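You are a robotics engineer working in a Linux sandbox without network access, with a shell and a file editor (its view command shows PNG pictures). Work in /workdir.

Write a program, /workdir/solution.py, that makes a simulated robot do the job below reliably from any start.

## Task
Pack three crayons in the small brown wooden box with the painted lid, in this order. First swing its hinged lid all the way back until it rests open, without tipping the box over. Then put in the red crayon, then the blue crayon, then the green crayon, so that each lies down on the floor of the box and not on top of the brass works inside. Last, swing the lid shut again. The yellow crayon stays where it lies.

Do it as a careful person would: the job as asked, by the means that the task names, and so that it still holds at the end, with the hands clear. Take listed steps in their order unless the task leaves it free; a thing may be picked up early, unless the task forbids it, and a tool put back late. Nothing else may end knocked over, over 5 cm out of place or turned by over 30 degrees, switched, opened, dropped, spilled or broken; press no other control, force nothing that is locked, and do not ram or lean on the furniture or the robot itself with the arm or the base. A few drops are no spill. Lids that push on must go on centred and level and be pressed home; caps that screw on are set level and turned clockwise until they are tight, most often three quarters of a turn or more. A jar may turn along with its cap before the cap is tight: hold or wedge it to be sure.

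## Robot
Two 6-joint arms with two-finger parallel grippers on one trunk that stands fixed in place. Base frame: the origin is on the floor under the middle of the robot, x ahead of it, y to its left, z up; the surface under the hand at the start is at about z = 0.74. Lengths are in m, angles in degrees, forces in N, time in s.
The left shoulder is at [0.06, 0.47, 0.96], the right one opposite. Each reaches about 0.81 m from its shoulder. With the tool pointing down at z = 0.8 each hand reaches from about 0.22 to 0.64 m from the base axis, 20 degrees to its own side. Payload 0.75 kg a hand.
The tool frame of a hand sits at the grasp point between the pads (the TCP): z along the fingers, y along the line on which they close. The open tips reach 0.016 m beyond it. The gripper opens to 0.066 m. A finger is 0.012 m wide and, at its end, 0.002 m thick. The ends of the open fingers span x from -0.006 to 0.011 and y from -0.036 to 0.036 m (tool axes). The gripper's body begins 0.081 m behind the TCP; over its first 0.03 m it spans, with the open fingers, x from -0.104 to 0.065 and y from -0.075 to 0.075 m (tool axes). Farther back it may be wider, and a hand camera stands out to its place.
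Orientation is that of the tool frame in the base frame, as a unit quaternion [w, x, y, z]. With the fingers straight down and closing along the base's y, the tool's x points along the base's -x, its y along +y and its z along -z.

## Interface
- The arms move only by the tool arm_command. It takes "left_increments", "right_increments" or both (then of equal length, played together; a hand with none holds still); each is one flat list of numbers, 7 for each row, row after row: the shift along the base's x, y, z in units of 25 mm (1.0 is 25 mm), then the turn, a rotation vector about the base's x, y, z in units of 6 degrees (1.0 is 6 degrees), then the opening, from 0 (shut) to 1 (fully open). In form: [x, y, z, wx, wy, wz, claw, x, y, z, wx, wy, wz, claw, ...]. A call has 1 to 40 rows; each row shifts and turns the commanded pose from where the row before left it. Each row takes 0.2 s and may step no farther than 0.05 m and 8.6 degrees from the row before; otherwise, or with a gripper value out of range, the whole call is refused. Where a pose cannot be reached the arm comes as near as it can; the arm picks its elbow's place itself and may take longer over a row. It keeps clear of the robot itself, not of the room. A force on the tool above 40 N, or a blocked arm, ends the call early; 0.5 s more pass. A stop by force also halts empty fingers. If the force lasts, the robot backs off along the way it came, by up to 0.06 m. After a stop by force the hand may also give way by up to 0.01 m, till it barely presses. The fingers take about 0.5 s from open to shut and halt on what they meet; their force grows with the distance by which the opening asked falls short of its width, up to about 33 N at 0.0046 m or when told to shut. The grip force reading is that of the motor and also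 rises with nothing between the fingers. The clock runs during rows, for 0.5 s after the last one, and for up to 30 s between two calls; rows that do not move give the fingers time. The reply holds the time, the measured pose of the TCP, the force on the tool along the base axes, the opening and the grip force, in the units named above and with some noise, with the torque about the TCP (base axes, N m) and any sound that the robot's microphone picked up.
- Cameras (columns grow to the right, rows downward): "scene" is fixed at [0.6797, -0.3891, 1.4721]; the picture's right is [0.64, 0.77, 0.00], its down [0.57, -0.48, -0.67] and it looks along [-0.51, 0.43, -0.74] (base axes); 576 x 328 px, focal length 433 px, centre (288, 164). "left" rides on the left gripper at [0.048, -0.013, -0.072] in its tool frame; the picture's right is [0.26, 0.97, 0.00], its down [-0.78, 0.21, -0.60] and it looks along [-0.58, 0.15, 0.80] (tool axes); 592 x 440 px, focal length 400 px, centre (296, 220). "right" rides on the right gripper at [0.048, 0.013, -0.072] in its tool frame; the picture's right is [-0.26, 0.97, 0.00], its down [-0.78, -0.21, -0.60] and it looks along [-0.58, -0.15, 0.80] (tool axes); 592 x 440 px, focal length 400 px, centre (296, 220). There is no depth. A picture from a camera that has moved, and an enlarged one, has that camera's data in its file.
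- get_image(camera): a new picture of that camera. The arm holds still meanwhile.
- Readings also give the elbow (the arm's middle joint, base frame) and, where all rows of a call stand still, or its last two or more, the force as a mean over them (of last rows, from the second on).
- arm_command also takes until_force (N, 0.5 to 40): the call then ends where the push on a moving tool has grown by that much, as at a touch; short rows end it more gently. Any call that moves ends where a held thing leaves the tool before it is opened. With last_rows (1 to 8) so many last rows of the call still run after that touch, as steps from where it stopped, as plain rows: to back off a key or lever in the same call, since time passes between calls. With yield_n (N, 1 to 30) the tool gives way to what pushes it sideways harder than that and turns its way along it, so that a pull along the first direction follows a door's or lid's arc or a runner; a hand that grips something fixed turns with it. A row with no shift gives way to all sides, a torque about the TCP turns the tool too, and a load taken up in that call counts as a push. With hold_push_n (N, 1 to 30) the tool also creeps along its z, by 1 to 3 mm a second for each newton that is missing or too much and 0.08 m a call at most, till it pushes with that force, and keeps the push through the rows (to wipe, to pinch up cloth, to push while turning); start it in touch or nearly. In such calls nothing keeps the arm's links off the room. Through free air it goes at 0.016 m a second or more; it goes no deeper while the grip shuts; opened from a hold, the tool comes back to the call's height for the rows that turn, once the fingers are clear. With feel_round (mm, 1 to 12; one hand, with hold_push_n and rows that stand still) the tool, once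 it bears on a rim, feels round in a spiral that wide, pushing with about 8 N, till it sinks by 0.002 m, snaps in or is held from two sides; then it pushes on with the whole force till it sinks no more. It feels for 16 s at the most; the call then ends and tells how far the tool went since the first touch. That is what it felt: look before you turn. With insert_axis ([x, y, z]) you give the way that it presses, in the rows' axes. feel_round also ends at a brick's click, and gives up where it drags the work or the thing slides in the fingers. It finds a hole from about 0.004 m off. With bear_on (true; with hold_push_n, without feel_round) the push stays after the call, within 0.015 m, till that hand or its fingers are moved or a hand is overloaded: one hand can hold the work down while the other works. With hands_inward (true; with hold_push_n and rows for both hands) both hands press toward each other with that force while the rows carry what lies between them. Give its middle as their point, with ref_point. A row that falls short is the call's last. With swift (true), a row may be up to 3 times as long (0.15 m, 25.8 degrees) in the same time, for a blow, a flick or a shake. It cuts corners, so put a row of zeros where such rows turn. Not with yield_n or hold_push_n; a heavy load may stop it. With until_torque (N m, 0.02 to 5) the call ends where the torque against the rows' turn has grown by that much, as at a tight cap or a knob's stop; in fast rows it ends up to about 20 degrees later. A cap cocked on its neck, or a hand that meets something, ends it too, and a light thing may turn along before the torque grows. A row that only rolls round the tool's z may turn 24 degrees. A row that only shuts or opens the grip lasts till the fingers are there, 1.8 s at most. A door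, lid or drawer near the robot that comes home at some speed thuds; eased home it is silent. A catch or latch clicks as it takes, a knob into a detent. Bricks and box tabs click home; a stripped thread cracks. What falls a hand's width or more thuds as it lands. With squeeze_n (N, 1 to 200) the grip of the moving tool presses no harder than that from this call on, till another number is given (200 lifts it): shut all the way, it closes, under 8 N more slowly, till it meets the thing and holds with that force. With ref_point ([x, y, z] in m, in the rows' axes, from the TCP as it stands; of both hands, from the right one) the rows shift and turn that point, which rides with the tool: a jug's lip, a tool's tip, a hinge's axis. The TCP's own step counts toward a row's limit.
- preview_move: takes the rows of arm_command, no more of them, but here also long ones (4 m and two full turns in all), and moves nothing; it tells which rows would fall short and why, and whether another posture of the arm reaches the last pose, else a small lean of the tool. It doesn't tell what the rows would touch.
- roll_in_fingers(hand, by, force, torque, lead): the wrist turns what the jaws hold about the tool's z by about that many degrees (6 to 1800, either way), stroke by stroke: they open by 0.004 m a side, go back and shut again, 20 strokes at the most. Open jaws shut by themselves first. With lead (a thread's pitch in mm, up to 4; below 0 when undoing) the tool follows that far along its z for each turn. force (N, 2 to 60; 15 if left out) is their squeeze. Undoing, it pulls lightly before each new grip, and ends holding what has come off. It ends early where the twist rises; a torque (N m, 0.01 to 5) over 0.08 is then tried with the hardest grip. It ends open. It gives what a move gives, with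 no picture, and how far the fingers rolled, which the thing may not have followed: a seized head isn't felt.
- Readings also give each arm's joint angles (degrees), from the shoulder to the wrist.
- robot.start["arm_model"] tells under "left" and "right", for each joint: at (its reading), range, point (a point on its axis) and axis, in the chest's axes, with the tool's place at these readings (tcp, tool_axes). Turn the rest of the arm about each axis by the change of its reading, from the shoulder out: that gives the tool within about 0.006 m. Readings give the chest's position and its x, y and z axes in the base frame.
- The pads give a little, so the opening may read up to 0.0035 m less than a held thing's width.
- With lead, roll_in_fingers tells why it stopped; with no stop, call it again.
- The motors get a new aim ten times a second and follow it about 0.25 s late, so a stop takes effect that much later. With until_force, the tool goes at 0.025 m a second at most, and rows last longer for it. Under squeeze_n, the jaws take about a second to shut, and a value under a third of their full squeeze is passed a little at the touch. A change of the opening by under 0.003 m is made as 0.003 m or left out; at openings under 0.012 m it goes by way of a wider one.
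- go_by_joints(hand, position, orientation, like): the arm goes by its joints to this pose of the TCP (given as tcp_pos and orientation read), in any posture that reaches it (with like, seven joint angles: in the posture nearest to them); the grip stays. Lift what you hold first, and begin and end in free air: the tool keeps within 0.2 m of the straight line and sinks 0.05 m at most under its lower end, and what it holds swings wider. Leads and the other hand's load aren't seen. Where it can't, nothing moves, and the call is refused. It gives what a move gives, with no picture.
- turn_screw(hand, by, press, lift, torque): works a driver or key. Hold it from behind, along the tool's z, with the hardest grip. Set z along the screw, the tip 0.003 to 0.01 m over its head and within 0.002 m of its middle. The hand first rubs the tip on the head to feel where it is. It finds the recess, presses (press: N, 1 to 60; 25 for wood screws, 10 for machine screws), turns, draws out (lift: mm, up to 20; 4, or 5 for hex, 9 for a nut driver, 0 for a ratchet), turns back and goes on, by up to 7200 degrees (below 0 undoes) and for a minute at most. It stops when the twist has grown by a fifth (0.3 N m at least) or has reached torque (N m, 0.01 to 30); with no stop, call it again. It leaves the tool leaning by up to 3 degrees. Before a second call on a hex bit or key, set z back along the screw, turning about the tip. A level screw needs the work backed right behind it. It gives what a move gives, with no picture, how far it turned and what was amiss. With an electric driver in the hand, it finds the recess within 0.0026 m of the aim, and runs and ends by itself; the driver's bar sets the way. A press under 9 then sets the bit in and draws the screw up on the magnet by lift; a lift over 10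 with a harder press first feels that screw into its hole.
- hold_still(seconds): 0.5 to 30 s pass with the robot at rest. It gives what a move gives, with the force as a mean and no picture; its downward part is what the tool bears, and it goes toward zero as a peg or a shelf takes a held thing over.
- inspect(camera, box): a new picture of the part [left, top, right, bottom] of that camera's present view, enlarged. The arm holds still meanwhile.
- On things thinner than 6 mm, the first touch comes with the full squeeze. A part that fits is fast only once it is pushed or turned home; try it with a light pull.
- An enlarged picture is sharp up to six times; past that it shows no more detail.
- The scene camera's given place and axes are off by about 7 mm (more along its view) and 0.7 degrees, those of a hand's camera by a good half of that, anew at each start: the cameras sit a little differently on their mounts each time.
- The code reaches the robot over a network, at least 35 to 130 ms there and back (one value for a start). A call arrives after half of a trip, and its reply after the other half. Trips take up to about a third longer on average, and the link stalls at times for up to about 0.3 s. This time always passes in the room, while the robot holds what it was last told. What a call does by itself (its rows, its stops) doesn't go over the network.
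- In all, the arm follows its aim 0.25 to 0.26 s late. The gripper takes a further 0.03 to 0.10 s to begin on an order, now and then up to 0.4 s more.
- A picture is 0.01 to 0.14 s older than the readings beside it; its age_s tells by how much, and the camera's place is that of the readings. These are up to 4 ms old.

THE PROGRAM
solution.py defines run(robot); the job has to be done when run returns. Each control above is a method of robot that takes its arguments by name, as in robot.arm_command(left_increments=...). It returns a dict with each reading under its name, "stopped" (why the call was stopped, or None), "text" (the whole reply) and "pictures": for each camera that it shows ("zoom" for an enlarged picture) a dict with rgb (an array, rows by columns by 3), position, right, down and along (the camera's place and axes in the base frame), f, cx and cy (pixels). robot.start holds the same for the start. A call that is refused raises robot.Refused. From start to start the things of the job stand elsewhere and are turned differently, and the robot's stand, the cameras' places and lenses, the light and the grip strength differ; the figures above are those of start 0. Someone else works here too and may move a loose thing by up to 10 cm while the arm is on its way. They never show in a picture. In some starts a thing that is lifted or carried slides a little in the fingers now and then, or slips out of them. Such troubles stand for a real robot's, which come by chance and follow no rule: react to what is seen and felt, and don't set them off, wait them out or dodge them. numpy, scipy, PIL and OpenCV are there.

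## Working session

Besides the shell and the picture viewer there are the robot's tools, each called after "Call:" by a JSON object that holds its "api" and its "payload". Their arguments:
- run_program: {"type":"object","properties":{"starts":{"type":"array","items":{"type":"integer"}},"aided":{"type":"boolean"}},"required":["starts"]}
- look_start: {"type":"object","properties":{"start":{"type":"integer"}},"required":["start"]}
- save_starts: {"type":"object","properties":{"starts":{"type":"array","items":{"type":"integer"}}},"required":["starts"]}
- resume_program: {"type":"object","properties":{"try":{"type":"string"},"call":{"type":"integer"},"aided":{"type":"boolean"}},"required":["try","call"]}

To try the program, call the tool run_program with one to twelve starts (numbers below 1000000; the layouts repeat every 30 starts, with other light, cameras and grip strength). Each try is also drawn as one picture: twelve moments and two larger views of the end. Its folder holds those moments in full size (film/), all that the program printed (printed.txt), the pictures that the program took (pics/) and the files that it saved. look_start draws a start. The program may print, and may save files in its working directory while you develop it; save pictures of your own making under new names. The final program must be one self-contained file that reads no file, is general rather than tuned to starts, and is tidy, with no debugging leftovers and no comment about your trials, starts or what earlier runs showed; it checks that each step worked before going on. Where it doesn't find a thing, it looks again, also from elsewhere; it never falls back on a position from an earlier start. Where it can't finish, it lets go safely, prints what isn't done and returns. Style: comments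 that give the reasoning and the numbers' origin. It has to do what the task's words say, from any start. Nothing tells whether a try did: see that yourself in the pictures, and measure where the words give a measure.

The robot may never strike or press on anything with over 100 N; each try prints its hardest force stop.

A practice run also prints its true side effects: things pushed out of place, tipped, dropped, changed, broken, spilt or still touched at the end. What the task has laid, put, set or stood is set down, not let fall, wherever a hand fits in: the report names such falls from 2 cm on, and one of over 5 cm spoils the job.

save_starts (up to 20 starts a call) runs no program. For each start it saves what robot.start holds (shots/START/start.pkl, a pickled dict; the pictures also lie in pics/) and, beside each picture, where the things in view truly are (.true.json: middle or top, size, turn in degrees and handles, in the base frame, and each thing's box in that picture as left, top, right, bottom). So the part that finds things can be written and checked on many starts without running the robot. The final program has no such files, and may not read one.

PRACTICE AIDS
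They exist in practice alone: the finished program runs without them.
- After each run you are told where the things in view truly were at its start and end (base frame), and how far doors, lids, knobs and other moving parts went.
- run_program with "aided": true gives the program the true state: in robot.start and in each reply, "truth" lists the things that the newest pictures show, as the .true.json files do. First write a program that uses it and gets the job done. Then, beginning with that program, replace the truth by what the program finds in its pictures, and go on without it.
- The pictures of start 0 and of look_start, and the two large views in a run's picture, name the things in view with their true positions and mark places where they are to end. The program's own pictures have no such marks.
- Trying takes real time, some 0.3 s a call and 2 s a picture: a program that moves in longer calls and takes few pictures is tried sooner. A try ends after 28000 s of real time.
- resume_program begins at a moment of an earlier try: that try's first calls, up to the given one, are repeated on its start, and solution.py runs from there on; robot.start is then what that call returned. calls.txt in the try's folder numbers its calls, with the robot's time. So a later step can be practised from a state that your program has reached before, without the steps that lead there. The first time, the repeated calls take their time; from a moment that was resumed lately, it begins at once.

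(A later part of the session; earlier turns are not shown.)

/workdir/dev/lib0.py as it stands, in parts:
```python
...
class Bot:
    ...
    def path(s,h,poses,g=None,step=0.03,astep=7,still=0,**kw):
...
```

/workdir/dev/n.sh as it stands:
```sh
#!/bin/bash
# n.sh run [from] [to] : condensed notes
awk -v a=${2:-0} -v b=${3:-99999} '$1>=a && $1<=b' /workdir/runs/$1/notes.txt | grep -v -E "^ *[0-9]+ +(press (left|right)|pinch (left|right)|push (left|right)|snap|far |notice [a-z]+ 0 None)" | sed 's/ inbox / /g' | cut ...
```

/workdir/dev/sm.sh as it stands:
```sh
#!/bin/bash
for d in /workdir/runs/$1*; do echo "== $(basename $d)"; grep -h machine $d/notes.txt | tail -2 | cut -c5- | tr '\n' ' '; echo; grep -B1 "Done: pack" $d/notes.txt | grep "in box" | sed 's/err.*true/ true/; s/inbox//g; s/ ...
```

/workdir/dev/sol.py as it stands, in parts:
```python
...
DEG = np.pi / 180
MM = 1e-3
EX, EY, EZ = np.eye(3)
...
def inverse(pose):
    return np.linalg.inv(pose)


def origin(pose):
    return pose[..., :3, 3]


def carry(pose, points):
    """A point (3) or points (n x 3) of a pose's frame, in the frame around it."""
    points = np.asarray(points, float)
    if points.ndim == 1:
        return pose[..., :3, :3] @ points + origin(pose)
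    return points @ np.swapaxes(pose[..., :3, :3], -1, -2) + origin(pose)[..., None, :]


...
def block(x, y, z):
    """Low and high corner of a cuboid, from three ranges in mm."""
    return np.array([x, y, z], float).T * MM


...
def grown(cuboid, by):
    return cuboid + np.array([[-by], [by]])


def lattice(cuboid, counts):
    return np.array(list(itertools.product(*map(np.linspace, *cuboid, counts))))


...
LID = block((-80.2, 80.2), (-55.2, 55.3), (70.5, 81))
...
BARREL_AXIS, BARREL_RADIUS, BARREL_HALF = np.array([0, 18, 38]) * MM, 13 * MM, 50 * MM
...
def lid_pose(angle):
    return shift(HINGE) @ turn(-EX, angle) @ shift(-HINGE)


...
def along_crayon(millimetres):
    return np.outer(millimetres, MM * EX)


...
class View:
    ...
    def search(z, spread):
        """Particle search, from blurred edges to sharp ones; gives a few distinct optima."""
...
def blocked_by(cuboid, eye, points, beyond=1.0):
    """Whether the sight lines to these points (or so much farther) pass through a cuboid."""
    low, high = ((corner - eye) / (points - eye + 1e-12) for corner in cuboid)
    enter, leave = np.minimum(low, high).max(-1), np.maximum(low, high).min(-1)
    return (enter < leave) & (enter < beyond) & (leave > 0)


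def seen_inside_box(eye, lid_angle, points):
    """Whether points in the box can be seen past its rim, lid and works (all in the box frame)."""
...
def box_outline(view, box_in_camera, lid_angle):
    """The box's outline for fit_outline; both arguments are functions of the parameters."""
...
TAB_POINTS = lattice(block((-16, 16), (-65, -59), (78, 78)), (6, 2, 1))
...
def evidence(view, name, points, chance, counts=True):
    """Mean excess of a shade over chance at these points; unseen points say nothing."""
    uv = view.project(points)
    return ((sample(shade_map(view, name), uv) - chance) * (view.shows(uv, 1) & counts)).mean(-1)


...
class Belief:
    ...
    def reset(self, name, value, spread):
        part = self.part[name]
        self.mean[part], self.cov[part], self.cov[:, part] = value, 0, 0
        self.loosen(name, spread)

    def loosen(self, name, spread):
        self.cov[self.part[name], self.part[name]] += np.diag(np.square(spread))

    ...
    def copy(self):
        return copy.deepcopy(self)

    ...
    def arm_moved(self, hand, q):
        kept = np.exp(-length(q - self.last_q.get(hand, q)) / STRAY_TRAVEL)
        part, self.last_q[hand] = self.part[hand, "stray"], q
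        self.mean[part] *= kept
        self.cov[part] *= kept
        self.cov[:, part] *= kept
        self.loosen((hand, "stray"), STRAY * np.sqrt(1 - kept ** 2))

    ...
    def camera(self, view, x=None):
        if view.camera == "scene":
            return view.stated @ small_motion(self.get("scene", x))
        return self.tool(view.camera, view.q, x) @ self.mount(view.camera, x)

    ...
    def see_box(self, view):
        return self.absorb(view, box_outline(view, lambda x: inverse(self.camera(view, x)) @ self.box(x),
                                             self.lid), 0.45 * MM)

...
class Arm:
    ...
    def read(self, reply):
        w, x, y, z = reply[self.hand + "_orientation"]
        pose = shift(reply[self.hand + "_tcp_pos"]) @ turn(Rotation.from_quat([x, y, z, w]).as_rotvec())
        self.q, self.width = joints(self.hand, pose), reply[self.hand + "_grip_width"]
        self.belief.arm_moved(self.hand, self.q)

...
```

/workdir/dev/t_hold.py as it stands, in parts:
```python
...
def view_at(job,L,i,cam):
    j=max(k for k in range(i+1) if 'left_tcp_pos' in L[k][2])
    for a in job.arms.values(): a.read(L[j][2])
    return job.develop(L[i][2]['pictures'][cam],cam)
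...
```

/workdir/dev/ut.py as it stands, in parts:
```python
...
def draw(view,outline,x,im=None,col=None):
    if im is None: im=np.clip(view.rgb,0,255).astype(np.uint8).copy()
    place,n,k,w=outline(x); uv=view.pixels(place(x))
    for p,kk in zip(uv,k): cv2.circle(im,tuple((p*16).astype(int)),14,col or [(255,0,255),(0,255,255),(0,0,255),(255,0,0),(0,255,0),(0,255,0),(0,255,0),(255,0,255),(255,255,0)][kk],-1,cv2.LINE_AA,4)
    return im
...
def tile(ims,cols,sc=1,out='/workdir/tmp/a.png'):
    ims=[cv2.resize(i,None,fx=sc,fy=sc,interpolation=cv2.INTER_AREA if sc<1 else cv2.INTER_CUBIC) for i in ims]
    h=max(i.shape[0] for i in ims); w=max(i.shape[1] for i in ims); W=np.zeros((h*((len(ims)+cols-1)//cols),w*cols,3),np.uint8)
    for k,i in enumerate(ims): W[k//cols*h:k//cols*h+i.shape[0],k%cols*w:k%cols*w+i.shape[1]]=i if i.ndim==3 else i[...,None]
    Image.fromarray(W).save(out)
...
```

```bash
cd /workdir/dev; cat > t_ib.py <<'EOF'
import sys,re,glob
for f in sorted(glob.glob('../runs/'+sys.argv[1]+'/notes.txt')):
  for l in open(f):
    m=re.search(r'(\d+) in box (\w+) (\S+)\s+\[(.*?)\] err.*true\s+\[(.*?)\]',l.replace('inbox',''))
    if m:
        a=list(map(float,m[4].split())); t=list(map(float,m[5].split()))
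        if abs(a[2]-t[2])>4: print(f.split('/')[2],m[1],m[2],m[3],a,t)
EOF
python t_ib.py '0[23]*'; cat mk_inbox.py t_inbox.py
```

```text
022_start0 77 red 0.938 [-3.5, 42.5, 30.1, 0.2, -1.2] [-1.0, 42.0, 25.0]
022_start0 114 blue 1 [-3.5, -41.0, 29.3, -178.0, 0.8] [-2.0, -41.0, 25.0]
022_start0 144 green 1 [-67.9, 1.2, 34.2, -90.0, 11.3] [-67.0, -0.0, 42.0]
022_start0 165 green 1 [-67.6, -2.2, 30.5, -88.1, -9.6] [-67.0, -1.0, 25.0]
023_start1 74 red 1 [6.7, -38.6, 35.1, 0.1, 7.8] [5.0, -42.0, 25.0]
023_start1 153 green 1 [67.1, -3.3, 34.5, -90.8, 4.3] [67.0, -3.0, 42.0]
023_start1 179 green 1 [67.1, 0.5, 31.7, -90.4, -7.3] [66.0, -2.0, 25.0]
023_start2 73 red 0.95 [7.6, -43.9, 31.0, 0.2, 4.2] [9.0, -42.0, 25.0]
023_start2 205 green 1 [65.4, -0.8, 37.7, -87.7, 24.8] [67.0, -2.0, 42.0]
023_start2 230 green 1 [66.2, -2.1, 29.4, -90.1, -0.4] [66.0, -2.0, 25.0]
023_start4 74 red 1 [2.5, 38.4, 31.1, 177.0, -3.0] [4.0, 41.0, 25.0]
023_start4 176 green 1 [-67.1, -0.4, 32.7, -89.3, 15.1] [-67.0, -4.0, 42.0]
023_start4 196 green 1 [-64.0, 0.8, 27.8, -89.3, 6.5] [-65.0, -2.0, 42.0]
023_start4 232 green 1 [-66.8, -0.7, 31.7, -87.2, 1.4] [-65.0, -2.0, 43.0]
023_start4 252 green 1 [-66.2, -1.6, 34.3, -90.5, 9.4] [-65.0, -2.0, 43.0]
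023_start4 269 green 1 [-63.9, -1.4, 31.9, -90.5, 11.0] [-64.0, -2.0, 42.0]
023_start4 304 green 1 [-66.2, 0.3, 30.0, -88.7, 11.3] [-65.0, -1.0, 43.0]
023_start4 324 green 1 [-65.1, 1.0, 36.6, -90.0, 17.7] [-65.0, -2.0, 43.0]
023_start5 78 red 1 [10.3, -42.2, 32.2, 2.5, -8.7] [9.0, -42.0, 25.0]
023_start5 142 green 1 [-67.0, -3.3, 37.2, -90.3, 23.7] [-67.0, -3.0, 42.0]
027_start17 161 blue 1 [-4.0, -41.3, 29.2, -179.0, 2.8] [-1.0, -41.0, 25.0]
027_start17 213 green 0 [-86.5, 3.8, 36.8, -84.2, 2.2] [-4.0, 41.0, 25.0]
027_start17 282 green 0 [-89.5, 8.2, 31.0, -91.1, -3.6] [-4.0, 41.0, 25.0]
027_start3 98 red 1 [-6.3, -41.8, 29.5, -180.0, 2.2] [-5.0, -42.0, 25.0]
028_start23 372 green 0.289 [53.0, -7.8, 78.8, -159.0, -32.0] [-7.0, -41.0, 25.0]
032_start11 95 red 0.983 [-2.9, 40.9, 29.9, 180.0, 4.0] [1.0, 42.0, 25.0]
032_start16 110 blue 1 [-12.3, -41.4, 31.2, -180.0, 0.5] [-12.0, -42.0, 25.0]
032_start23 106 red 0.984 [11.7, 38.2, 35.0, 178.0, -1.4] [14.0, 40.0, 25.0]
032_start23 152 blue 1 [-14.5, -41.5, 29.7, -180.0, 0.2] [-14.0, -41.0, 25.0]
import sys
src=open('/workdir/dev/replay.py').read().split("os.chdir")[0]
exec(src)
DATA=[]
tb=sol.Workplace.track_box
def tb2(s,view,*a,**k):
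    r=tb(s,view,*a,**k); view.in_box=inverse(s.belief.box())@s.belief.camera(view); view.tracked=r; return r
sol.Workplace.track_box=tb2
fc=sol.find_crayon_in_box
def fc2(views,colour,box,seen):
    DATA.append(dict(run=os.path.basename(d),colour=colour,lid=J[0].belief.lid(),views=[copy.copy(v) for v in views],truth=[L[v.idx][2].get('truth') for v in views]))
    for v in DATA[-1]['views']: v.shades={}; v.rgb=v.rgb.astype(np.float16)
    return fc(views,colour,box,seen)
sol.find_crayon_in_box=fc2
os.makedirs('/workdir/tmp/'+os.path.basename(d),exist_ok=True); os.chdir('/workdir/tmp/'+os.path.basename(d))
try: harness.run(P)
except End: pass
pickle.dump(DATA,open(d+'/inbox.pkl','wb')); print(len(DATA))
from ut import *
import glob,harness
def tpose(D,near):
    best=None
    for T in D['truth']:
        B,_=harness.tbox(T)
        if B is None: continue
        for t in T:
            if t['name']=='wax crayon':
                c=carry(inverse(B),t['centre'])
                if best is None or length(c-near)<length(best[0]-near): best=(c,t)
    return best
def fit(views,colour,place,lid,spread,rounds=2):
    for r in range(rounds):
        mean,cov=place,np.diag(np.square(spread)); sh=[]
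        for v in (views if r%2==0 else views[::-1]):
            ol=rigid_outline(v,lambda x:inverse(v.pose)@crayon_pose(x),lambda eye:crayon_edges(colour,eye),lambda x,p:seen_inside_box(origin(v.pose),lid,carry(crayon_pose(x),p)))
            m,c,share,n=fit_outline(v,ol,mean,cov,0.4*MM); sh.append(share)
            if share>.4 and n>=10: mean,cov=m,c
        place=mean
    return mean,cov,sh
ims=[]
for f in sorted(glob.glob(f'/workdir/runs/{sys.argv[1]}/inbox.pkl')):
    for D in pickle.load(open(f,'rb')):
        V=D['views']; lid=D['lid']; c=D['colour']
        for v in V: v.pose=v.in_box; v.rgb=v.rgb.astype(np.float32)
        p,s=find_crayon_in_box(V,c,np.eye(4),[lambda P,v=v:seen_inside_box(origin(v.pose),lid,P) for v in V])
        if s<.25: continue
        m,cov,sh=fit(V,c,p,lid,[4*MM,4*MM,8*MM,3*DEG,10*DEG]); t=tpose(D,m[:3])
        dirs=[unit(origin(v.pose)-m[:3]) for v in V]
        print(D['run'][-6:],c[0],'true',(t[0]/MM).round(),t[1]['tilt'],'search',((p[:3]-t[0])/MM).round(),'fit',((m[:3]-t[0])/MM).round(1),round(m[4]/DEG),'sd',round(cov[2,2]**.5/MM,1),np.round(sh,1),(dirs[0][:2]).round(2),(dirs[1][:2]).round(2))
        for v in V:
            ol=rigid_outline(v,lambda x:inverse(v.pose)@crayon_pose(x),lambda eye:crayon_edges(c,eye),lambda x,p:seen_inside_box(origin(v.pose),lid,carry(crayon_pose(x),p)))
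            im=((np.clip(v.rgb,0,255)/255)**.7*255).astype(np.uint8); draw(v,ol,m,im,(0,255,255)); draw(v,box_outline(v,lambda x:inverse(v.pose),lambda x:lid),m,im,(255,0,255))
            u=np.clip(v.project(np.array([0,0,.04])).astype(int),[170,170],[422,270]); ims.append(im[u[1]-170:u[1]+170,u[0]-170:u[0]+170])
if len(sys.argv)>2: tile([ims[i] for i in eval(sys.argv[2])],4,1)
```

Call:
{"api": "run_program", "payload": {"starts": [15,18,19,20,21,22], "aided": true}}

```text
start 15: the program ran to its end; ended at 692 s after 245 calls; force stops 0; side effects: none; picture: runs/033_start15/film.png
truly, at the start (base frame, m): music box lid middle [0.584, -0.001, 0.816], turned to -0.0 degrees (shut 0.0, open 100.0); wax crayon middle [0.358, -0.025, 0.745], turned 92.0 degrees; music box middle [0.584, -0.002, 0.775], turned -173.0 degrees; wax crayon middle [0.271, 0.145, 0.745], turned -170.0 degrees; wax crayon middle [0.368, 0.055, 0.745], turned 167.0 degrees; sewing run button middle [0.505, -0.21, 0.93], slid to -0.0 (shut 0.0, open 0.003); presser foot middle [0.571, -0.164, 0.858], slid to 0.0003 (shut 0.0, open 0.016); music box crank middle [0.491, -0.031, 0.769], turned to -0.0 degrees (shut 0.0, open 360.0); wax crayon middle [0.33, 0.32, 0.745], turned 90.0 degrees; sewing machine middle [0.553, -0.315, 0.876], turned -90.0 degrees; wool ball middle [0.483, 0.324, 0.764], turned 91.0 degrees; bobbin winder middle [0.56, -0.44, 1.014], slid to 0.0 (shut 0.0, open 0.02); stitch dial middle [0.485, -0.465, 0.9], turned to 0.0 degrees (shut 0.0, open 180.0); wool ball middle [0.481, 0.418, 0.767], turned 90.0 degrees
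truly, at the end (base frame, m): music box lid middle [0.582, 0.0, 0.816], turned to -0.0 degrees (shut 0.0, open 100.0); wax crayon middle [0.579, -0.044, 0.765], turned 98.0 degrees; music box middle [0.583, -0.002, 0.775], turned -171.0 degrees; wax crayon middle [0.565, 0.037, 0.765], turned 27.0 degrees; wax crayon middle [0.516, -0.01, 0.765], turned 9.0 degrees; stitch dial middle [0.485, -0.465, 0.9], turned to 0.0 degrees (shut 0.0, open 180.0); bobbin winder middle [0.56, -0.44, 1.014], slid to 0.0 (shut 0.0, open 0.02); sewing hand wheel middle [0.56, -0.533, 0.945], turned to 0.0 degrees (shut 0.0, open 360.0); sewing machine middle [0.553, -0.315, 0.876], turned -90.0 degrees; sewing machine switch middle [0.456, -0.465, 0.77], turned to -10.0 degrees (shut -10.0, open 10.0); cotton reel middle [0.39, -0.6, 0.762], turned 90.0 degrees; sewing needle bar middle [0.554, -0.205, 0.875], slid to 0.0004 (shut 0.0, open 0.022); cotton reel middle [0.44, -0.6, 0.762], turned 90.0 degrees; cotton reel middle [0.49, -0.6, 0.762], turned 90.0 degrees; cotton reel middle [0.54, -0.6, 0.762], turned 90.0 degrees
truly, parts that move: music box lid turns from 0 (shut) to 100 (open) degrees: -0 at the start, -0 to 100 on the way, -0 at the end; sewing run button slides from 0 (shut) to 3 (open) mm: -0 at the start, -0 to -0 on the way, -0 at the end; presser foot slides from 0 (shut) to 16 (open) mm: 0.3 at the start, 0.3 to 0.3 on the way, 0.3 at the end; music box crank turns from 0 (shut) to 360 (open) degrees: -0 at the start, -0 to -0 on the way, 0 at the end; bobbin winder slides from 0 (shut) to 20 (open) mm: 0 at the start, 0 to 0 on the way, 0 at the end; stitch dial turns from 0 (shut) to 180 (open) degrees: 0 at the start, 0 to 0 on the way, 0 at the end; wool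 winder crank turns from 0 (shut) to 360 (open) degrees: 0 at the start, 0 to 0 on the way, 0 at the end; winder cone turns from 0 (shut) to 360 (open) degrees: 0 at the start, 0 to 0 on the way, 0 at the end
Setback: the blue crayon has slid in the fingers
calls 246 cpu 131

start 18: the program ran to its end; ended at 506 s after 180 calls; force stops 0; side effects: none; picture: runs/033_start18/film.png
truly, at the start (base frame, m): music box lid middle [0.428, -0.063, 0.816], turned to -0.0 degrees (shut 0.0, open 100.0); wax crayon middle [0.288, -0.198, 0.745], turned -145.0 degrees; music box middle [0.429, -0.064, 0.775], turned -116.0 degrees; wax crayon middle [0.301, 0.113, 0.745], turned -82.0 degrees; wax crayon middle [0.289, 0.036, 0.745], turned 140.0 degrees; sewing run button middle [0.455, -0.36, 0.93], slid to -0.0 (shut 0.0, open 0.003); wool ball middle [0.433, 0.174, 0.764], turned 91.0 degrees; wax crayon middle [0.28, 0.17, 0.745], turned 90.0 degrees; wool ball middle [0.432, 0.268, 0.767], turned 90.0 degrees; winder cone middle [0.58, 0.25, 0.825], turned to 0.0 degrees (shut 0.0, open 360.0); presser foot middle [0.521, -0.314, 0.858], slid to 0.0003 (shut 0.0, open 0.016); music box crank middle [0.403, -0.158, 0.769], turned to -0.0 degrees (shut 0.0, open 360.0); wool winder crank middle [0.528, 0.305, 0.795], turned to 0.0 degrees (shut 0.0, open 360.0); wool winder middle [0.58, 0.195, 0.765], turned -90.0 degrees; cotton patch middle [0.32, 0.45, 0.74], its own corners [[0.22, 0.55, 0.74], [0.22, 0.35, 0.74], [0.42, 0.35, 0.74], [0.42, 0.55, 0.74]], 100% lying open; sewing machine middle [0.502, -0.465, 0.876], turned -90.0 degrees
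truly, at the end (base frame, m): music box lid middle [0.432, -0.063, 0.816], turned to -0.0 degrees (shut 0.0, open 100.0); wax crayon middle [0.469, -0.084, 0.765], turned 152.0 degrees; music box middle [0.433, -0.064, 0.775], turned -118.0 degrees; wax crayon middle [0.4, -0.037, 0.765], turned -27.0 degrees; wax crayon middle [0.462, -0.004, 0.765], turned 62.0 degrees; sewing run button middle [0.455, -0.36, 0.93], slid to -0.0 (shut 0.0, open 0.003); bobbin winder middle [0.51, -0.59, 1.014], slid to 0.0 (shut 0.0, open 0.02); sewing machine middle [0.502, -0.465, 0.876], turned -90.0 degrees; presser foot middle [0.521, -0.314, 0.858], slid to 0.0003 (shut 0.0, open 0.016); cotton patch middle [0.32, 0.45, 0.74], its own corners [[0.22, 0.55, 0.74], [0.22, 0.35, 0.74], [0.42, 0.35, 0.74], [0.42, 0.55, 0.74]], 100% lying open; sewing hand wheel middle [0.51, -0.684, 0.945], turned to 0.0 degrees (shut 0.0, open 360.0); sewing machine switch middle [0.406, -0.615, 0.77], turned to -10.0 degrees (shut -10.0, open 10.0); music box crank middle [0.404, -0.157, 0.769], turned to -0.0 degrees (shut 0.0, open 360.0); wax crayon middle [0.28, 0.17, 0.745], turned 90.0 degrees; wool ball middle [0.433, 0.174, 0.764], turned 91.0 degrees
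truly, parts that move: music box lid turns from 0 (shut) to 100 (open) degrees: -0 at the start, -0 to 100 on the way, -0 at the end; sewing run button slides from 0 (shut) to 3 (open) mm: -0 at the start, -0 to -0 on the way, -0 at the end; winder cone turns from 0 (shut) to 360 (open) degrees: 0 at the start, 0 to 0 on the way, 0 at the end; presser foot slides from 0 (shut) to 16 (open) mm: 0.3 at the start, 0.3 to 0.3 on the way, 0.3 at the end; music box crank turns from 0 (shut) to 360 (open) degrees: -0 at the start, -0 to -0 on the way, -0 at the end; wool winder crank turns from 0 (shut) to 360 (open) degrees: 0 at the start, 0 to 0 on the way, 0 at the end; lantern crank turns from 0 (shut) to 360 (open) degrees: -0 at the start, -0 to -0 on the way, -0 at the end; lantern switch turns from -10 (shut) to 10 (open) degrees: -10 at the start, -10 to -10 on the way, -10 at the end
calls 181 cpu 115

start 19: the program ran to its end; ended at 562 s after 194 calls; force stops 0; side effects: none; picture: runs/033_start19/film.png
truly, at the start (base frame, m): music box lid middle [0.499, -0.003, 0.816], turned to -0.0 degrees (shut 0.0, open 100.0); wax crayon middle [0.245, -0.131, 0.745], turned 147.0 degrees; music box middle [0.5, -0.004, 0.775], turned -147.0 degrees; wax crayon middle [0.228, 0.11, 0.745], turned -179.0 degrees; wax crayon middle [0.288, 0.063, 0.745], turned -178.0 degrees; sewing run button middle [0.505, -0.31, 0.93], slid to -0.0 (shut 0.0, open 0.003); wax crayon middle [0.33, 0.22, 0.745], turned 90.0 degrees; wool ball middle [0.483, 0.224, 0.764], turned 91.0 degrees; music box crank middle [0.429, -0.072, 0.769], turned to -0.0 degrees (shut 0.0, open 360.0); presser foot middle [0.571, -0.264, 0.858], slid to 0.0003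 (shut 0.0, open 0.016); wool ball middle [0.482, 0.318, 0.767], turned 90.0 degrees; winder cone middle [0.63, 0.3, 0.825], turned to 0.0 degrees (shut 0.0, open 360.0); wool winder middle [0.63, 0.245, 0.765], turned -90.0 degrees; sewing machine middle [0.552, -0.415, 0.876], turned -90.0 degrees
truly, at the end (base frame, m): music box lid middle [0.517, -0.029, 0.86], turned to 53.9 degrees (shut 0.0, open 100.0); wax crayon middle [0.245, -0.131, 0.745], turned 147.0 degrees; music box middle [0.503, -0.007, 0.775], turned -147.0 degrees; wax crayon middle [0.228, 0.11, 0.745], turned -179.0 degrees; wax crayon middle [0.288, 0.063, 0.745], turned -178.0 degrees; bobbin winder middle [0.56, -0.54, 1.014], slid to 0.0 (shut 0.0, open 0.02); stitch dial middle [0.485, -0.565, 0.9], turned to 0.0 degrees (shut 0.0, open 180.0); sewing machine middle [0.552, -0.415, 0.876], turned -90.0 degrees; cotton patch middle [0.37, 0.5, 0.74], its own corners [[0.27, 0.6, 0.74], [0.27, 0.4, 0.74], [0.47, 0.4, 0.74], [0.47, 0.6, 0.74]], 100% lying open; sewing hand wheel middle [0.56, -0.634, 0.945], turned to 0.0 degrees (shut 0.0, open 360.0); sewing machine switch middle [0.456, -0.565, 0.77], turned to -10.0 degrees (shut -10.0, open 10.0); presser foot middle [0.571, -0.264, 0.858], slid to 0.0003 (shut 0.0, open 0.016); wax crayon middle [0.33, 0.22, 0.745], turned 90.0 degrees; cotton reel middle [0.39, -0.7, 0.762], turned 90.0 degrees
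truly, parts that move: music box lid turns from 0 (shut) to 100 (open) degrees: -0 at the start, -0 to 53.9 on the way, 53.9 at the end; sewing run button slides from 0 (shut) to 3 (open) mm: -0 at the start, -0 to -0 on the way, -0 at the end; music box crank turns from 0 (shut) to 360 (open) degrees: -0 at the start, -0 to -0 on the way, -0 at the end; presser foot slides from 0 (shut) to 16 (open) mm: 0.3 at the start, 0.3 to 0.3 on the way, 0.3 at the end; winder cone turns from 0 (shut) to 360 (open) degrees: 0 at the start, 0 to 0 on the way, 0 at the end; bobbin winder slides from 0 (shut) to 20 (open) mm: 0 at the start, 0 to 0 on the way, 0 at the end; stitch dial turns from 0 (shut) to 180 (open) degrees: 0 at the start, 0 to 0 on the way, 0 at the end; wool winder crank turns from 0 (shut) to 360 (open) degrees: 0 at the start, 0 to 0 on the way, 0 at the end
Setback: the fingers missed the tab
Setback: the fingers missed the tab
Setback: the fingers missed the tab
Setback: the fingers missed the tab
Setback: the fingers missed the tab
Setback: the fingers missed the tab
Setback: the fingers missed the tab
Setback: the fingers missed the tab
Setback: the fingers missed the tab
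Setback: the box has been moved
Setback: the box has been moved
Not done: open the lid, pack the red crayon, pack the blue crayon, pack the green crayon, shut the lid
calls 195 cpu 197

start 20: the program ran to its end; ended at 571 s after 202 calls; force stops 0; side effects: none; picture: runs/033_start20/film.png
truly, at the start (base frame, m): music box lid middle [0.449, 0.0, 0.816], turned to -0.0 degrees (shut 0.0, open 100.0); wax crayon middle [0.286, -0.232, 0.745], turned -166.0 degrees; music box middle [0.448, 0.001, 0.775], turned 52.0 degrees; wax crayon middle [0.288, 0.129, 0.745], turned 35.0 degrees; wax crayon middle [0.308, 0.029, 0.745], turned 3.0 degrees; sewing run button middle [0.555, -0.26, 0.93], slid to -0.0 (shut 0.0, open 0.003); music box crank middle [0.493, 0.088, 0.769], turned to -0.0 degrees (shut 0.0, open 360.0); wax crayon middle [0.38, 0.27, 0.745], turned 90.0 degrees; wool ball middle [0.533, 0.274, 0.764], turned 91.0 degrees; presser foot middle [0.621, -0.214, 0.858], slid to 0.0003 (shut 0.0, open 0.016); sewing machine middle [0.602, -0.365, 0.876], turned -90.0 degrees; wool ball middle [0.532, 0.368, 0.767], turned 90.0 degrees; stitch dial middle [0.535, -0.515, 0.9], turned to 0.0 degrees (shut 0.0, open 180.0)
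truly, at the end (base frame, m): music box lid middle [0.448, 0.002, 0.816], turned to -0.0 degrees (shut 0.0, open 100.0); wax crayon middle [0.416, 0.028, 0.765], turned 142.0 degrees; music box middle [0.447, 0.003, 0.775], turned 52.0 degrees; wax crayon middle [0.408, -0.051, 0.765], turned -128.0 degrees; stitch dial middle [0.535, -0.515, 0.9], turned to 0.0 degrees (shut 0.0, open 180.0); sewing hand wheel middle [0.61, -0.584, 0.945], turned to 0.0 degrees (shut 0.0, open 360.0); sewing machine middle [0.602, -0.365, 0.876], turned -90.0 degrees; sewing machine switch middle [0.506, -0.515, 0.77], turned to -10.0 degrees (shut -10.0, open 10.0); wax crayon middle [0.38, 0.27, 0.745], turned 90.0 degrees; cotton patch middle [0.42, 0.55, 0.74], its own corners [[0.32, 0.65, 0.74], [0.32, 0.45, 0.74], [0.52, 0.45, 0.74], [0.52, 0.65, 0.74]], 100% lying open; wool ball middle [0.532, 0.368, 0.767], turned 90.0 degrees; cotton reel middle [0.44, -0.65, 0.762], turned 90.0 degrees; wool ball middle [0.533, 0.274, 0.764], turned 91.0 degrees; cotton reel middle [0.49, -0.65, 0.762], turned 90.0 degrees
truly, parts that move: music box lid turns from 0 (shut) to 100 (open) degrees: -0 at the start, -0 to 100 on the way, -0 at the end; sewing run button slides from 0 (shut) to 3 (open) mm: -0 at the start, -0 to -0 on the way, -0 at the end; music box crank turns from 0 (shut) to 360 (open) degrees: -0 at the start, -0 to -0 on the way, -0 at the end; presser foot slides from 0 (shut) to 16 (open) mm: 0.3 at the start, 0.3 to 0.3 on the way, 0.3 at the end; stitch dial turns from 0 (shut) to 180 (open) degrees: 0 at the start, 0 to 0 on the way, 0 at the end; wool winder crank turns from 0 (shut) to 360 (open) degrees: 0 at the start, 0 to 0 on the way, 0 at the end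; sewing hand wheel turns from 0 (shut) to 360 (open) degrees: 0 at the start, 0 to 0 on the way, 0 at the end; sewing machine switch turns from -10 (shut) to 10 (open) degrees: -10 at the start, -10 to -10 on the way, -10 at the end
calls 203 cpu 138

start 21: the program ran to its end; ended at 578 s after 204 calls; force stops 0; side effects: none; picture: runs/033_start21/film.png
truly, at the start (base frame, m): music box lid middle [0.532, -0.002, 0.816], turned to -0.0 degrees (shut 0.0, open 100.0); wax crayon middle [0.258, -0.102, 0.745], turned -6.0 degrees; music box middle [0.531, -0.003, 0.775], turned 146.0 degrees; wax crayon middle [0.324, 0.201, 0.745], turned 6.0 degrees; wax crayon middle [0.257, 0.186, 0.745], turned 164.0 degrees; sewing run button middle [0.505, -0.21, 0.93], slid to -0.0 (shut 0.0, open 0.003); music box crank middle [0.441, 0.036, 0.769], turned to -0.0 degrees (shut 0.0, open 360.0); wax crayon middle [0.33, 0.32, 0.745], turned 90.0 degrees; presser foot middle [0.571, -0.164, 0.858], slid to 0.0003 (shut 0.0, open 0.016); wool ball middle [0.483, 0.324, 0.764], turned 91.0 degrees; sewing machine middle [0.552, -0.315, 0.876], turned -90.0 degrees; wool ball middle [0.482, 0.418, 0.767], turned 90.0 degrees
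truly, at the end (base frame, m): music box lid middle [0.528, -0.007, 0.816], turned to -0.0 degrees (shut 0.0, open 100.0); music box middle [0.528, -0.008, 0.775], turned 151.0 degrees; stitch dial middle [0.485, -0.465, 0.9], turned to 0.0 degrees (shut 0.0, open 180.0); bobbin winder middle [0.56, -0.44, 1.014], slid to 0.0 (shut 0.0, open 0.02); sewing hand wheel middle [0.56, -0.534, 0.945], turned to 0.0 degrees (shut 0.0, open 360.0); sewing machine middle [0.552, -0.315, 0.876], turned -90.0 degrees; wax crayon middle [0.33, 0.32, 0.745], turned 90.0 degrees; sewing machine switch middle [0.456, -0.465, 0.77], turned to -10.0 degrees (shut -10.0, open 10.0); wool ball middle [0.482, 0.418, 0.767], turned 90.0 degrees; wool ball middle [0.483, 0.324, 0.764], turned 91.0 degrees; cotton reel middle [0.39, -0.6, 0.762], turned 90.0 degrees; cotton reel middle [0.44, -0.6, 0.762], turned 90.0 degrees; winder cone middle [0.63, 0.4, 0.825], turned to 0.0 degrees (shut 0.0, open 360.0); cotton reel middle [0.49, -0.6, 0.762], turned 90.0 degrees; presser foot middle [0.571, -0.164, 0.858], slid to 0.0003 (shut 0.0, open 0.016); cotton reel middle [0.54, -0.6, 0.762], turned 90.0 degrees
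truly, parts that move: music box lid turns from 0 (shut) to 100 (open) degrees: -0 at the start, -0 to 100 on the way, -0 at the end; sewing run button slides from 0 (shut) to 3 (open) mm: -0 at the start, -0 to -0 on the way, -0 at the end; music box crank turns from 0 (shut) to 360 (open) degrees: -0 at the start, -0.1 to -0 on the way, -0.1 at the end; presser foot slides from 0 (shut) to 16 (open) mm: 0.3 at the start, 0.3 to 0.3 on the way, 0.3 at the end; winder cone turns from 0 (shut) to 360 (open) degrees: 0 at the start, 0 to 0 on the way, 0 at the end; stitch dial turns from 0 (shut) to 180 (open) degrees: 0 at the start, 0 to 0 on the way, 0 at the end; bobbin winder slides from 0 (shut) to 20 (open) mm: 0 at the start, 0 to 0 on the way, 0 at the end; sewing machine switch turns from -10 (shut) to 10 (open) degrees: -10 at the start, -10 to -10 on the way, -10 at the end
calls 205 cpu 130

start 22: the program ran to its end; ended at 554 s after 189 calls; force stops 0; side effects: none; picture: runs/033_start22/film.png
truly, at the start (base frame, m): music box lid middle [0.428, 0.103, 0.816], turned to -0.0 degrees (shut 0.0, open 100.0); wax crayon middle [0.333, -0.116, 0.745], turned -38.0 degrees; music box middle [0.429, 0.103, 0.775], turned -102.0 degrees; wax crayon middle [0.301, 0.149, 0.745], turned 22.0 degrees; wax crayon middle [0.341, -0.033, 0.745], turned -68.0 degrees; sewing run button middle [0.505, -0.21, 0.93], slid to -0.0 (shut 0.0, open 0.003); music box crank middle [0.426, 0.005, 0.769], turned to -0.0 degrees (shut 0.0, open 360.0); presser foot middle [0.571, -0.164, 0.858], slid to 0.0003 (shut 0.0, open 0.016); wax crayon middle [0.33, 0.32, 0.745], turned 90.0 degrees; wool ball middle [0.483, 0.324, 0.764], turned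 91.0 degrees; wool ball middle [0.481, 0.418, 0.767], turned 90.0 degrees; sewing machine middle [0.553, -0.315, 0.876], turned -90.0 degrees
truly, at the end (base frame, m): music box lid middle [0.429, 0.102, 0.816], turned to -0.0 degrees (shut 0.0, open 100.0); wax crayon middle [0.389, 0.104, 0.765], turned 168.0 degrees; music box middle [0.431, 0.102, 0.775], turned -102.0 degrees; bobbin winder middle [0.56, -0.44, 1.014], slid to 0.0 (shut 0.0, open 0.02); stitch dial middle [0.485, -0.465, 0.9], turned to 0.0 degrees (shut 0.0, open 180.0); sewing hand wheel middle [0.56, -0.533, 0.945], turned to 0.0 degrees (shut 0.0, open 360.0); sewing run button middle [0.505, -0.21, 0.93], slid to -0.0 (shut 0.0, open 0.003); sewing machine middle [0.553, -0.315, 0.876], turned -90.0 degrees; wax crayon middle [0.33, 0.32, 0.745], turned 90.0 degrees; sewing machine switch middle [0.456, -0.465, 0.77], turned to -10.0 degrees (shut -10.0, open 10.0); wool ball middle [0.481, 0.418, 0.767], turned 90.0 degrees; wool ball middle [0.483, 0.324, 0.764], turned 91.0 degrees; cotton reel middle [0.39, -0.6, 0.762], turned 90.0 degrees; cotton patch middle [0.37, 0.6, 0.74], its own corners [[0.27, 0.7, 0.74], [0.27, 0.5, 0.74], [0.47, 0.5, 0.74], [0.47, 0.7, 0.74]], 100% lying open; cotton reel middle [0.44, -0.6, 0.762], turned 90.0 degrees; wool winder crank middle [0.578, 0.455, 0.795], turned to 0.0 degrees (shut 0.0, open 360.0)
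truly, parts that move: music box lid turns from 0 (shut) to 100 (open) degrees: -0 at the start, -0 to 100 on the way, -0 at the end; sewing run button slides from 0 (shut) to 3 (open) mm: -0 at the start, -0 to -0 on the way, -0 at the end; music box crank turns from 0 (shut) to 360 (open) degrees: -0 at the start, -0 to -0 on the way, -0 at the end; presser foot slides from 0 (shut) to 16 (open) mm: 0.3 at the start, 0.3 to 0.3 on the way, 0.3 at the end; wool winder crank turns from 0 (shut) to 360 (open) degrees: 0 at the start, 0 to 0 on the way, 0 at the end; winder cone turns from 0 (shut) to 360 (open) degrees: 0 at the start, 0 to 0 on the way, 0 at the end; bobbin winder slides from 0 (shut) to 20 (open) mm: 0 at the start, 0 to 0 on the way, 0 at the end; stitch dial turns from 0 (shut) to 180 (open) degrees: 0 at the start, 0 to 0 on the way, 0 at the end
calls 190 cpu 110
```

```bash
cd /workdir/dev; export OMP_NUM_THREADS=1; ./sm.sh 033 | grep -v machine; W=130 ./n.sh 033_start19 | grep -E "track|Setb|plan lid|locate" | sed 's/box \[[^]]*\]//' | awk 'NR<22 || NR>62'; python replay.py 033_start19 3 0.75 28-40 2>&1 | tail -3
```

```text
== 033_start15
 86  red 0.974  [11.1 40.6 25.5 -0.5 2.2]  true  [11 41 25] 167  blue 1  [11.6 -41.3 28 -0.9 0.7]  true  [11 -41 25] 223  green 1  [66.7 -2.8 26.8 -89 2.3]  true  [67 -3 25] 
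== 033_start18
 70  red 0.901  [0.7 41.1 27.5 -0.3 -1.1]  true  [1 41 25] 102  blue 1  [-8.4 -41.3 23.8 -179 4.8]  true  [-8 -42 25] 158  green 1  [-65.9 -3.4 28.4 -91.6 2.7]  true  [-67 -3 25] 
== 033_start19

== 033_start20
 79  red 0.985  [0.4 39.8 27.7 -180 -1.3]  true  [-0 41 25] 110  blue 1  [-3.5 -42.7 25.6 -179 3.3]  true  [-3 -42 25] 187  green 1  [-65.8 -2.2 25.2 -90 1.5]  true  [-67 -3 25] 
== 033_start21
106  red 0.979  [4.3 -41.6 25.1 -0.5 3.3]  true  [4 -41 25] 132  blue 1  [6.6 39.9 27.6 0.4 1.1]  true  [5 40 25] 186  green 1  [66.2 -1.2 24.1 -90.3 1.9]  true  [66 -2 25] 
== 033_start22
 78  red 0.985  [7 -40.9 25.7 0.1 3.5]  true  [6 -42 25] 113  blue 1  [2 41.4 27.4 0.2 -4.9]  true  [1 41 25] 172  green 1  [-66 -2.2 27.3 -90.5 0.8]  true  [-66 -2 25] 
  9 locate box 1.92 [0.976 0.988 0.946 0.897]
  9 plan lid True left 0.492 0 55
 11 track left 0.955 0.263  lid 0.1 /[-0] err [-8.1 -4.5] 0.2
 13 track left 0.86 0.296  lid 0.3 /[-0] err [-7.2 -3.7] 0.1
 13 plan lid True left 0.181 0.276 55
 17 track scene 0.983 0.273  lid 0.3 /[-0] err [-6.2 -3.7] -0.1
 19 track scene 0.971 0.269  lid 0.4 /[-0] err [-5.8 -3.5] -0.2
 20 track left 0.716 0.11  lid 0.4 /[-0] err [-4.9 -2.6] 0.1
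 31 track left 0.626 0  lid 1.6 /[53.2] err [-0.7 -2.6] 0.1
 33 track left 0.509 -0.1  lid -0.5 /[53.2] err [-3.6 2.2] 0.2
 33 plan lid True left 0.213 -0.509 55
 36 track scene 0.747 0  lid -1.5 /[53.2] err [-6.6 2.4] -0.0
 38 track scene 0.729 0  lid -1.6 /[53.2] err [-6.5 2.4] -0.1
 39 track left 0 0  lid -1.6 /[53.2] err [-6.5 2.4] -0.1
 42 ## Setback: the fingers missed the tab
 43 plan lid True left 0.221 -1.56 55
 46 track scene 0.738 0  lid -1.6 /[53.2] err [-6.6 2.3] -0.2
 48 track scene 0.961 0.0583  lid -1.7 /[53.2] err [-6.8 2.3] -0.2
 49 track left 0 0  lid -1.7 /[53.2] err [-6.8 2.3] -0.2
 55 ## Setback: the fingers missed the tab
 56 plan lid True left 0.222 -1.66 55
142 track left 0 0  lid -1.5 /[53] err [-7.9 -1.4] -0.7
145 ## Setback: the fingers missed the tab
146 plan lid True left 0.22 -1.52 55
149 track scene 0.617 0  lid -1.5 /[53] err [-7.9 -1.7] -0.8
151 track scene 0.899 0.0583  lid -1.5 /[53] err [-8 -1.7] -0.8
152 track left 0 0  lid -1.5 /[53] err [-8 -1.7] -0.8
158 ## Setback: the fingers missed the tab
159 plan lid True left 0.221 -1.49 55
162 track scene 0.647 0.0125  lid -1.4 /[53] err [-8.1 -2] -1.0
164 track scene 0.865 0.0583  lid -1.4 /[53] err [-8 -2] -0.9
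165 track left 0 0  lid -1.4 /[53] err [-8 -2] -0.9
168 ## Setback: the fingers missed the tab
169 plan lid True left 0.519 -1.43 55
172 track left 0.674 0  lid -1.7 /[53] err [-6.1 18.6] 0.1
174 track left 0.522 0  lid -1.8 /[53] err [-11.3 16.8] 0.4
174 plan lid True left 0.237 -1.82 55
178 track scene 0.736 0.125  lid -1.8 /[53] err [6.2 1.4] -0.6
178 ## Setback: the box has been moved
178 plan lid True left 0.519 -1.81 55
181 track left 0.574 -0.2  lid -1.6 /[53] err [-1.7 3.3] -0.2
183 track left 0.704 -0.000521  lid -1.7 /[53] err [-0.4 1.4] -0.1
183 plan lid True left 0.22 -1.71 55
186 track scene 0.671 0  lid -1.7 /[53] err [-24.7 1.4] -0.5
186 ## Setback: the box has been moved
186 plan lid True left 0.526 -1.71 55
189 track left 0.679 -0.16  lid -1.8 /[53] err [-7.2 2.2] -0.8
191 track left 0 0  lid -1.8 /[53] err [-7.2 2.2] -0.8
193 track left 0.55 0  lid -1.9 /[53.9] err [-3.6 2.2] -0.4
Setback: the fingers missed the tab
calls 43 cpu 34
```

View /workdir/tmp/a.png

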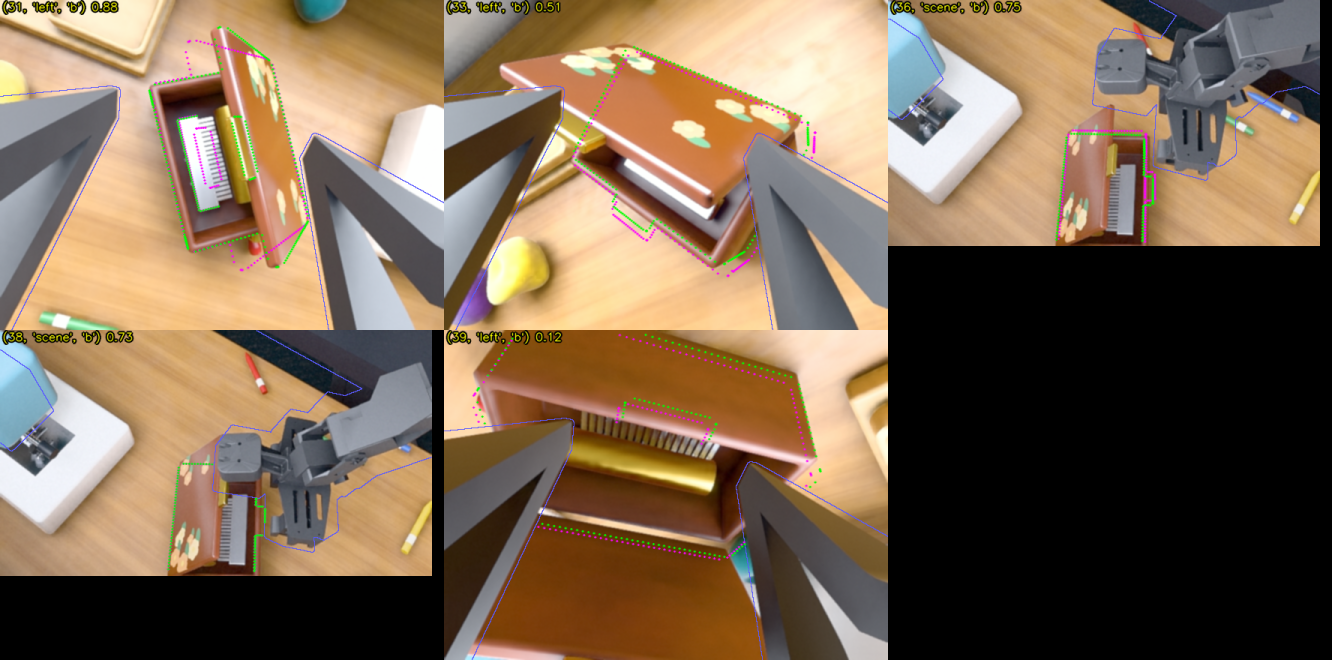

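```bash
cd /workdir/dev; export OMP_NUM_THREADS=1; cat > mk_lid.py <<'EOF'
from t_hold import *
import glob,os
out=[]
for d in sorted(glob.glob('/workdir/runs/0[23]*_start*'))[int(sys.argv[1])::2]:
    run=os.path.basename(d)
    if int(run[:3])<22 or not os.path.exists(d+'/states.pkl'): continue
    try: S=pickle.load(open(d+'/states.pkl','rb')); L=pickle.load(open(d+'/log.pkl','rb'))
    except Exception as e: print(run,e); continue
    n=0
    for k,s in S.items():
        if not s.get('lid_range') or n>3: continue
        idx=[i for i in range(k+1,min(k+8,len(L))) if L[i][0]=='get_image' and L[i][1]['camera']!='scene'][:2]
        if len(idx)<2: continue
        job=sol.Job.__new__(sol.Job); job.__dict__.update(s); cam=L[idx[0]][1]['camera']
        V=[view_at(job,L,i,cam) for i in idx]; T=[t['now'] for i in idx for t in L[i][2].get('truth') or () if t['name']=='music box lid']
        if not T: continue
        H=[]; n+=1
        for a in np.linspace(0,LID_OPEN,9):
            t=job.belief.copy(); t.loosen('box',5*np.array([MM,MM,.6*DEG])); t.reset('lid',a,[5*DEG]); r=[]
            for v in V:
                t.arm_moved(cam,v.q); sh=t.see_box(v); r.append((sh,t.camera(v),t.box(),t.lid()))
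            H.append(r)
        for v in V: v.shades={}; v.rgb=v.rgb.astype(np.float16)
        out.append((run,k,T[0],V,H))
pickle.dump(out,open(f'/workdir/tmp/lid{sys.argv[1]}.pkl','wb')); print(len(out))
EOF
time (python mk_lid.py 0 & python mk_lid.py 1; wait)
```

```text
24
27
real	1m47.806s
user	3m17.260s
sys	0m3.049s
```

```bash
cd /workdir/dev; export OMP_NUM_THREADS=1; cat > t_lid.py <<'EOF'
from ut import *
D=sum((pickle.load(open(f'/workdir/tmp/lid{i}.pkl','rb')) for i in (0,1)),[])
for d in D:
    for v in d[3]: v.rgb=v.rgb.astype(np.float32)
def new(view, box, lid_angle):
    eye, lid = carry(inverse(box), origin(view.pose)), lid_pose(lid_angle)
    barrel = BARREL_AXIS + (BARREL_RADIUS + MM) * EZ + along_crayon(range(-40, 41, 10))
    comb = lattice(block((-40, 40), (-30, -30), (35, 35)), (9, 1, 1))
    tab=carry(lid, TAB_POINTS)
    total = evidence(view, "brass", carry(box, tab), 0.3, ~blocked_by(LID, carry(inverse(lid), eye), TAB_POINTS))
    for name, points in (("brass", barrel), ("white", comb)):
        covered = blocked_by(grown(LID, -4*MM), carry(inverse(lid), eye), carry(inverse(lid), points))
        total += evidence(view, name, carry(box, points), 0.3, seen_inside_box(eye, lid_angle, points)) - evidence(view, name, carry(box, points), 0, covered)
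    return total
def ev(name,f,w,show=False):
    M=[]
    for run,k,T,V,H in D:
        m=[]
        for r in H:
            s=0
            for v,(sh,pose,box,lid) in zip(V,r):
                v.pose=pose; s+=sh and sh+w*f(v,box,lid)
            m.append(s/2)
        m=np.array(m); a=np.array([r[-1][3]/DEG for r in H]); good=abs(a-T)<4
        M.append(((m[good].max() if good.any() else 0)-m[~good].max(),run,k,T,a[~good][m[~good].argmax()].round(),m.max().round(2)))
    M.sort(); print(name,w,' '.join(f'{x[0]:.2f}' for x in M[:14]),'median',round(M[len(M)//2][0],2))
    if show:
        for x in M[:5]: print('   ',*x)
        print(np.sort([x[-1] for x in M]))
ev('none',brass_score,0,1); ev('old',brass_score,.3); ev('new',new,.1); ev('new',new,.2,1); ev('new',new,.3)
EOF
python t_lid.py
```

```text
none 0 -0.61 0.02 0.04 0.06 0.07 0.08 0.09 0.10 0.10 0.12 0.12 0.13 0.14 0.15 median 0.28
    -0.6136754830420131 027_start3 25 55.8 49.0 0.61
    0.019323873546881698 033_start21 42 100.0 -6.0 0.74
    0.04240453342431483 032_start15 44 100.0 -7.0 0.8
    0.06253090496046665 027_start3 39 100.0 -6.0 0.73
    0.0718260345115761 032_start23 67 100.0 -4.0 0.8
[0.61 0.69 0.71 0.73 0.74 0.74 0.75 0.75 0.77 0.77 0.77 0.78 0.79 0.79 0.79 0.8  0.8  0.8  0.8  0.8  0.81 0.82 0.82 0.82 0.82 0.83 0.83 0.83 0.84 0.84 0.84 0.85 0.85 0.85 0.86 0.86 0.86 0.87 0.87 0.87 0.88 0.88 0.88
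 0.89 0.89 0.9  0.9  0.9  0.91 0.94 0.95]
old 0.3 -0.66 0.02 0.10 0.14 0.19 0.19 0.21 0.22 0.23 0.23 0.24 0.24 0.24 0.27 median 0.41
new 0.1 -0.60 0.10 0.15 0.15 0.16 0.16 0.17 0.17 0.18 0.19 0.20 0.20 0.21 0.24 median 0.35
new 0.2 -0.59 0.11 0.18 0.18 0.19 0.19 0.20 0.21 0.21 0.22 0.23 0.25 0.27 0.27 median 0.4
    -0.5903321169369037 027_start3 25 55.8 49.0 0.59
    0.1113445359183507 032_start15 29 54.8 47.0 0.92
    0.17647081568882395 032_start17 53 54.0 58.0 0.81
    0.1842561300654848 032_start17 252 -0.0 22.0 0.57
    0.1913974150492238 027_start3 39 100.0 83.0 0.92
[0.57 0.59 0.69 0.69 0.72 0.72 0.72 0.75 0.78 0.79 0.8  0.81 0.83 0.85 0.85 0.86 0.86 0.88 0.88 0.89 0.89 0.9  0.91 0.91 0.92 0.92 0.93 0.93 0.93 0.94 0.94 0.95 0.96 0.96 0.99 1.01 1.01 1.03 1.05 1.06 1.09 1.1  1.12
 1.12 1.13 1.13 1.14 1.14 1.15 1.15 1.16]
new 0.3 -0.58 0.12 0.19 0.21 0.21 0.22 0.22 0.24 0.24 0.24 0.27 0.29 0.29 0.32 median 0.45
```

```bash
cd /workdir/dev; export OMP_NUM_THREADS=1; cat > t_lid2.py <<'EOF'
exec(open('t_lid.py').read().split("ev('none'")[0])
ims=[]
for run,k,T,V,H in D:
    if (run,k) in (('027_start3',25),('032_start17',53),('032_start17',252)):
        print(run,T,[(round(r[0][0],2),round(r[0][3]/DEG),round(r[1][0],2),round(r[1][3]/DEG)) for r in H])
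        r=max(H,key=lambda r:r[0][0]+r[1][0])
        for v,(sh,pose,box,lid) in zip(V,r):
            ims.append(draw(v,box_outline(v,lambda x:inverse(pose)@box,lambda x:lid),0,col=(0,255,0)))
tile(ims[::2]+ims[1::2],3,.75)
EOF
python t_lid2.py | sed 's/np.float64//g'
```

```text
027_start3 55.8 [(0.0, 0, 0.0, 0), (0.0, 12, 0.0, 12), (0.0, 25, 0.0, 25), (0.0, 38, 0.0, 38), ((0.7), 49, (0.53), 49), (0.0, 63, 0.0, 63), (0.0, 75, 0.0, 75), (0.0, 88, 0.0, 88), (0.0, 100, 0.0, 100)]
032_start17 54.0 [(0.0, 0, (0.56), -6), (0.0, 12, 0.0, 12), (0.0, 25, 0.0, 25), ((0.77), 52, (0.74), 53), ((0.79), 53, (0.78), 54), ((0.63), 57, 0.0, 57), ((0.62), 59, (0.63), 58), (0.0, 88, 0.0, 88), (0.0, 100, 0.0, 100)]
032_start17 -0.0 [((0.79), 0, (0.65), 0), ((0.81), 0, (0.67), 0), ((0.62), 22, (0.58), 22), (0.0, 38, (0.52), 37), (0.0, 50, (0.5), 49), (0.0, 63, 0.0, 63), (0.0, 75, 0.0, 75), (0.0, 88, 0.0, 88), (0.0, 100, 0.0, 100)]
```

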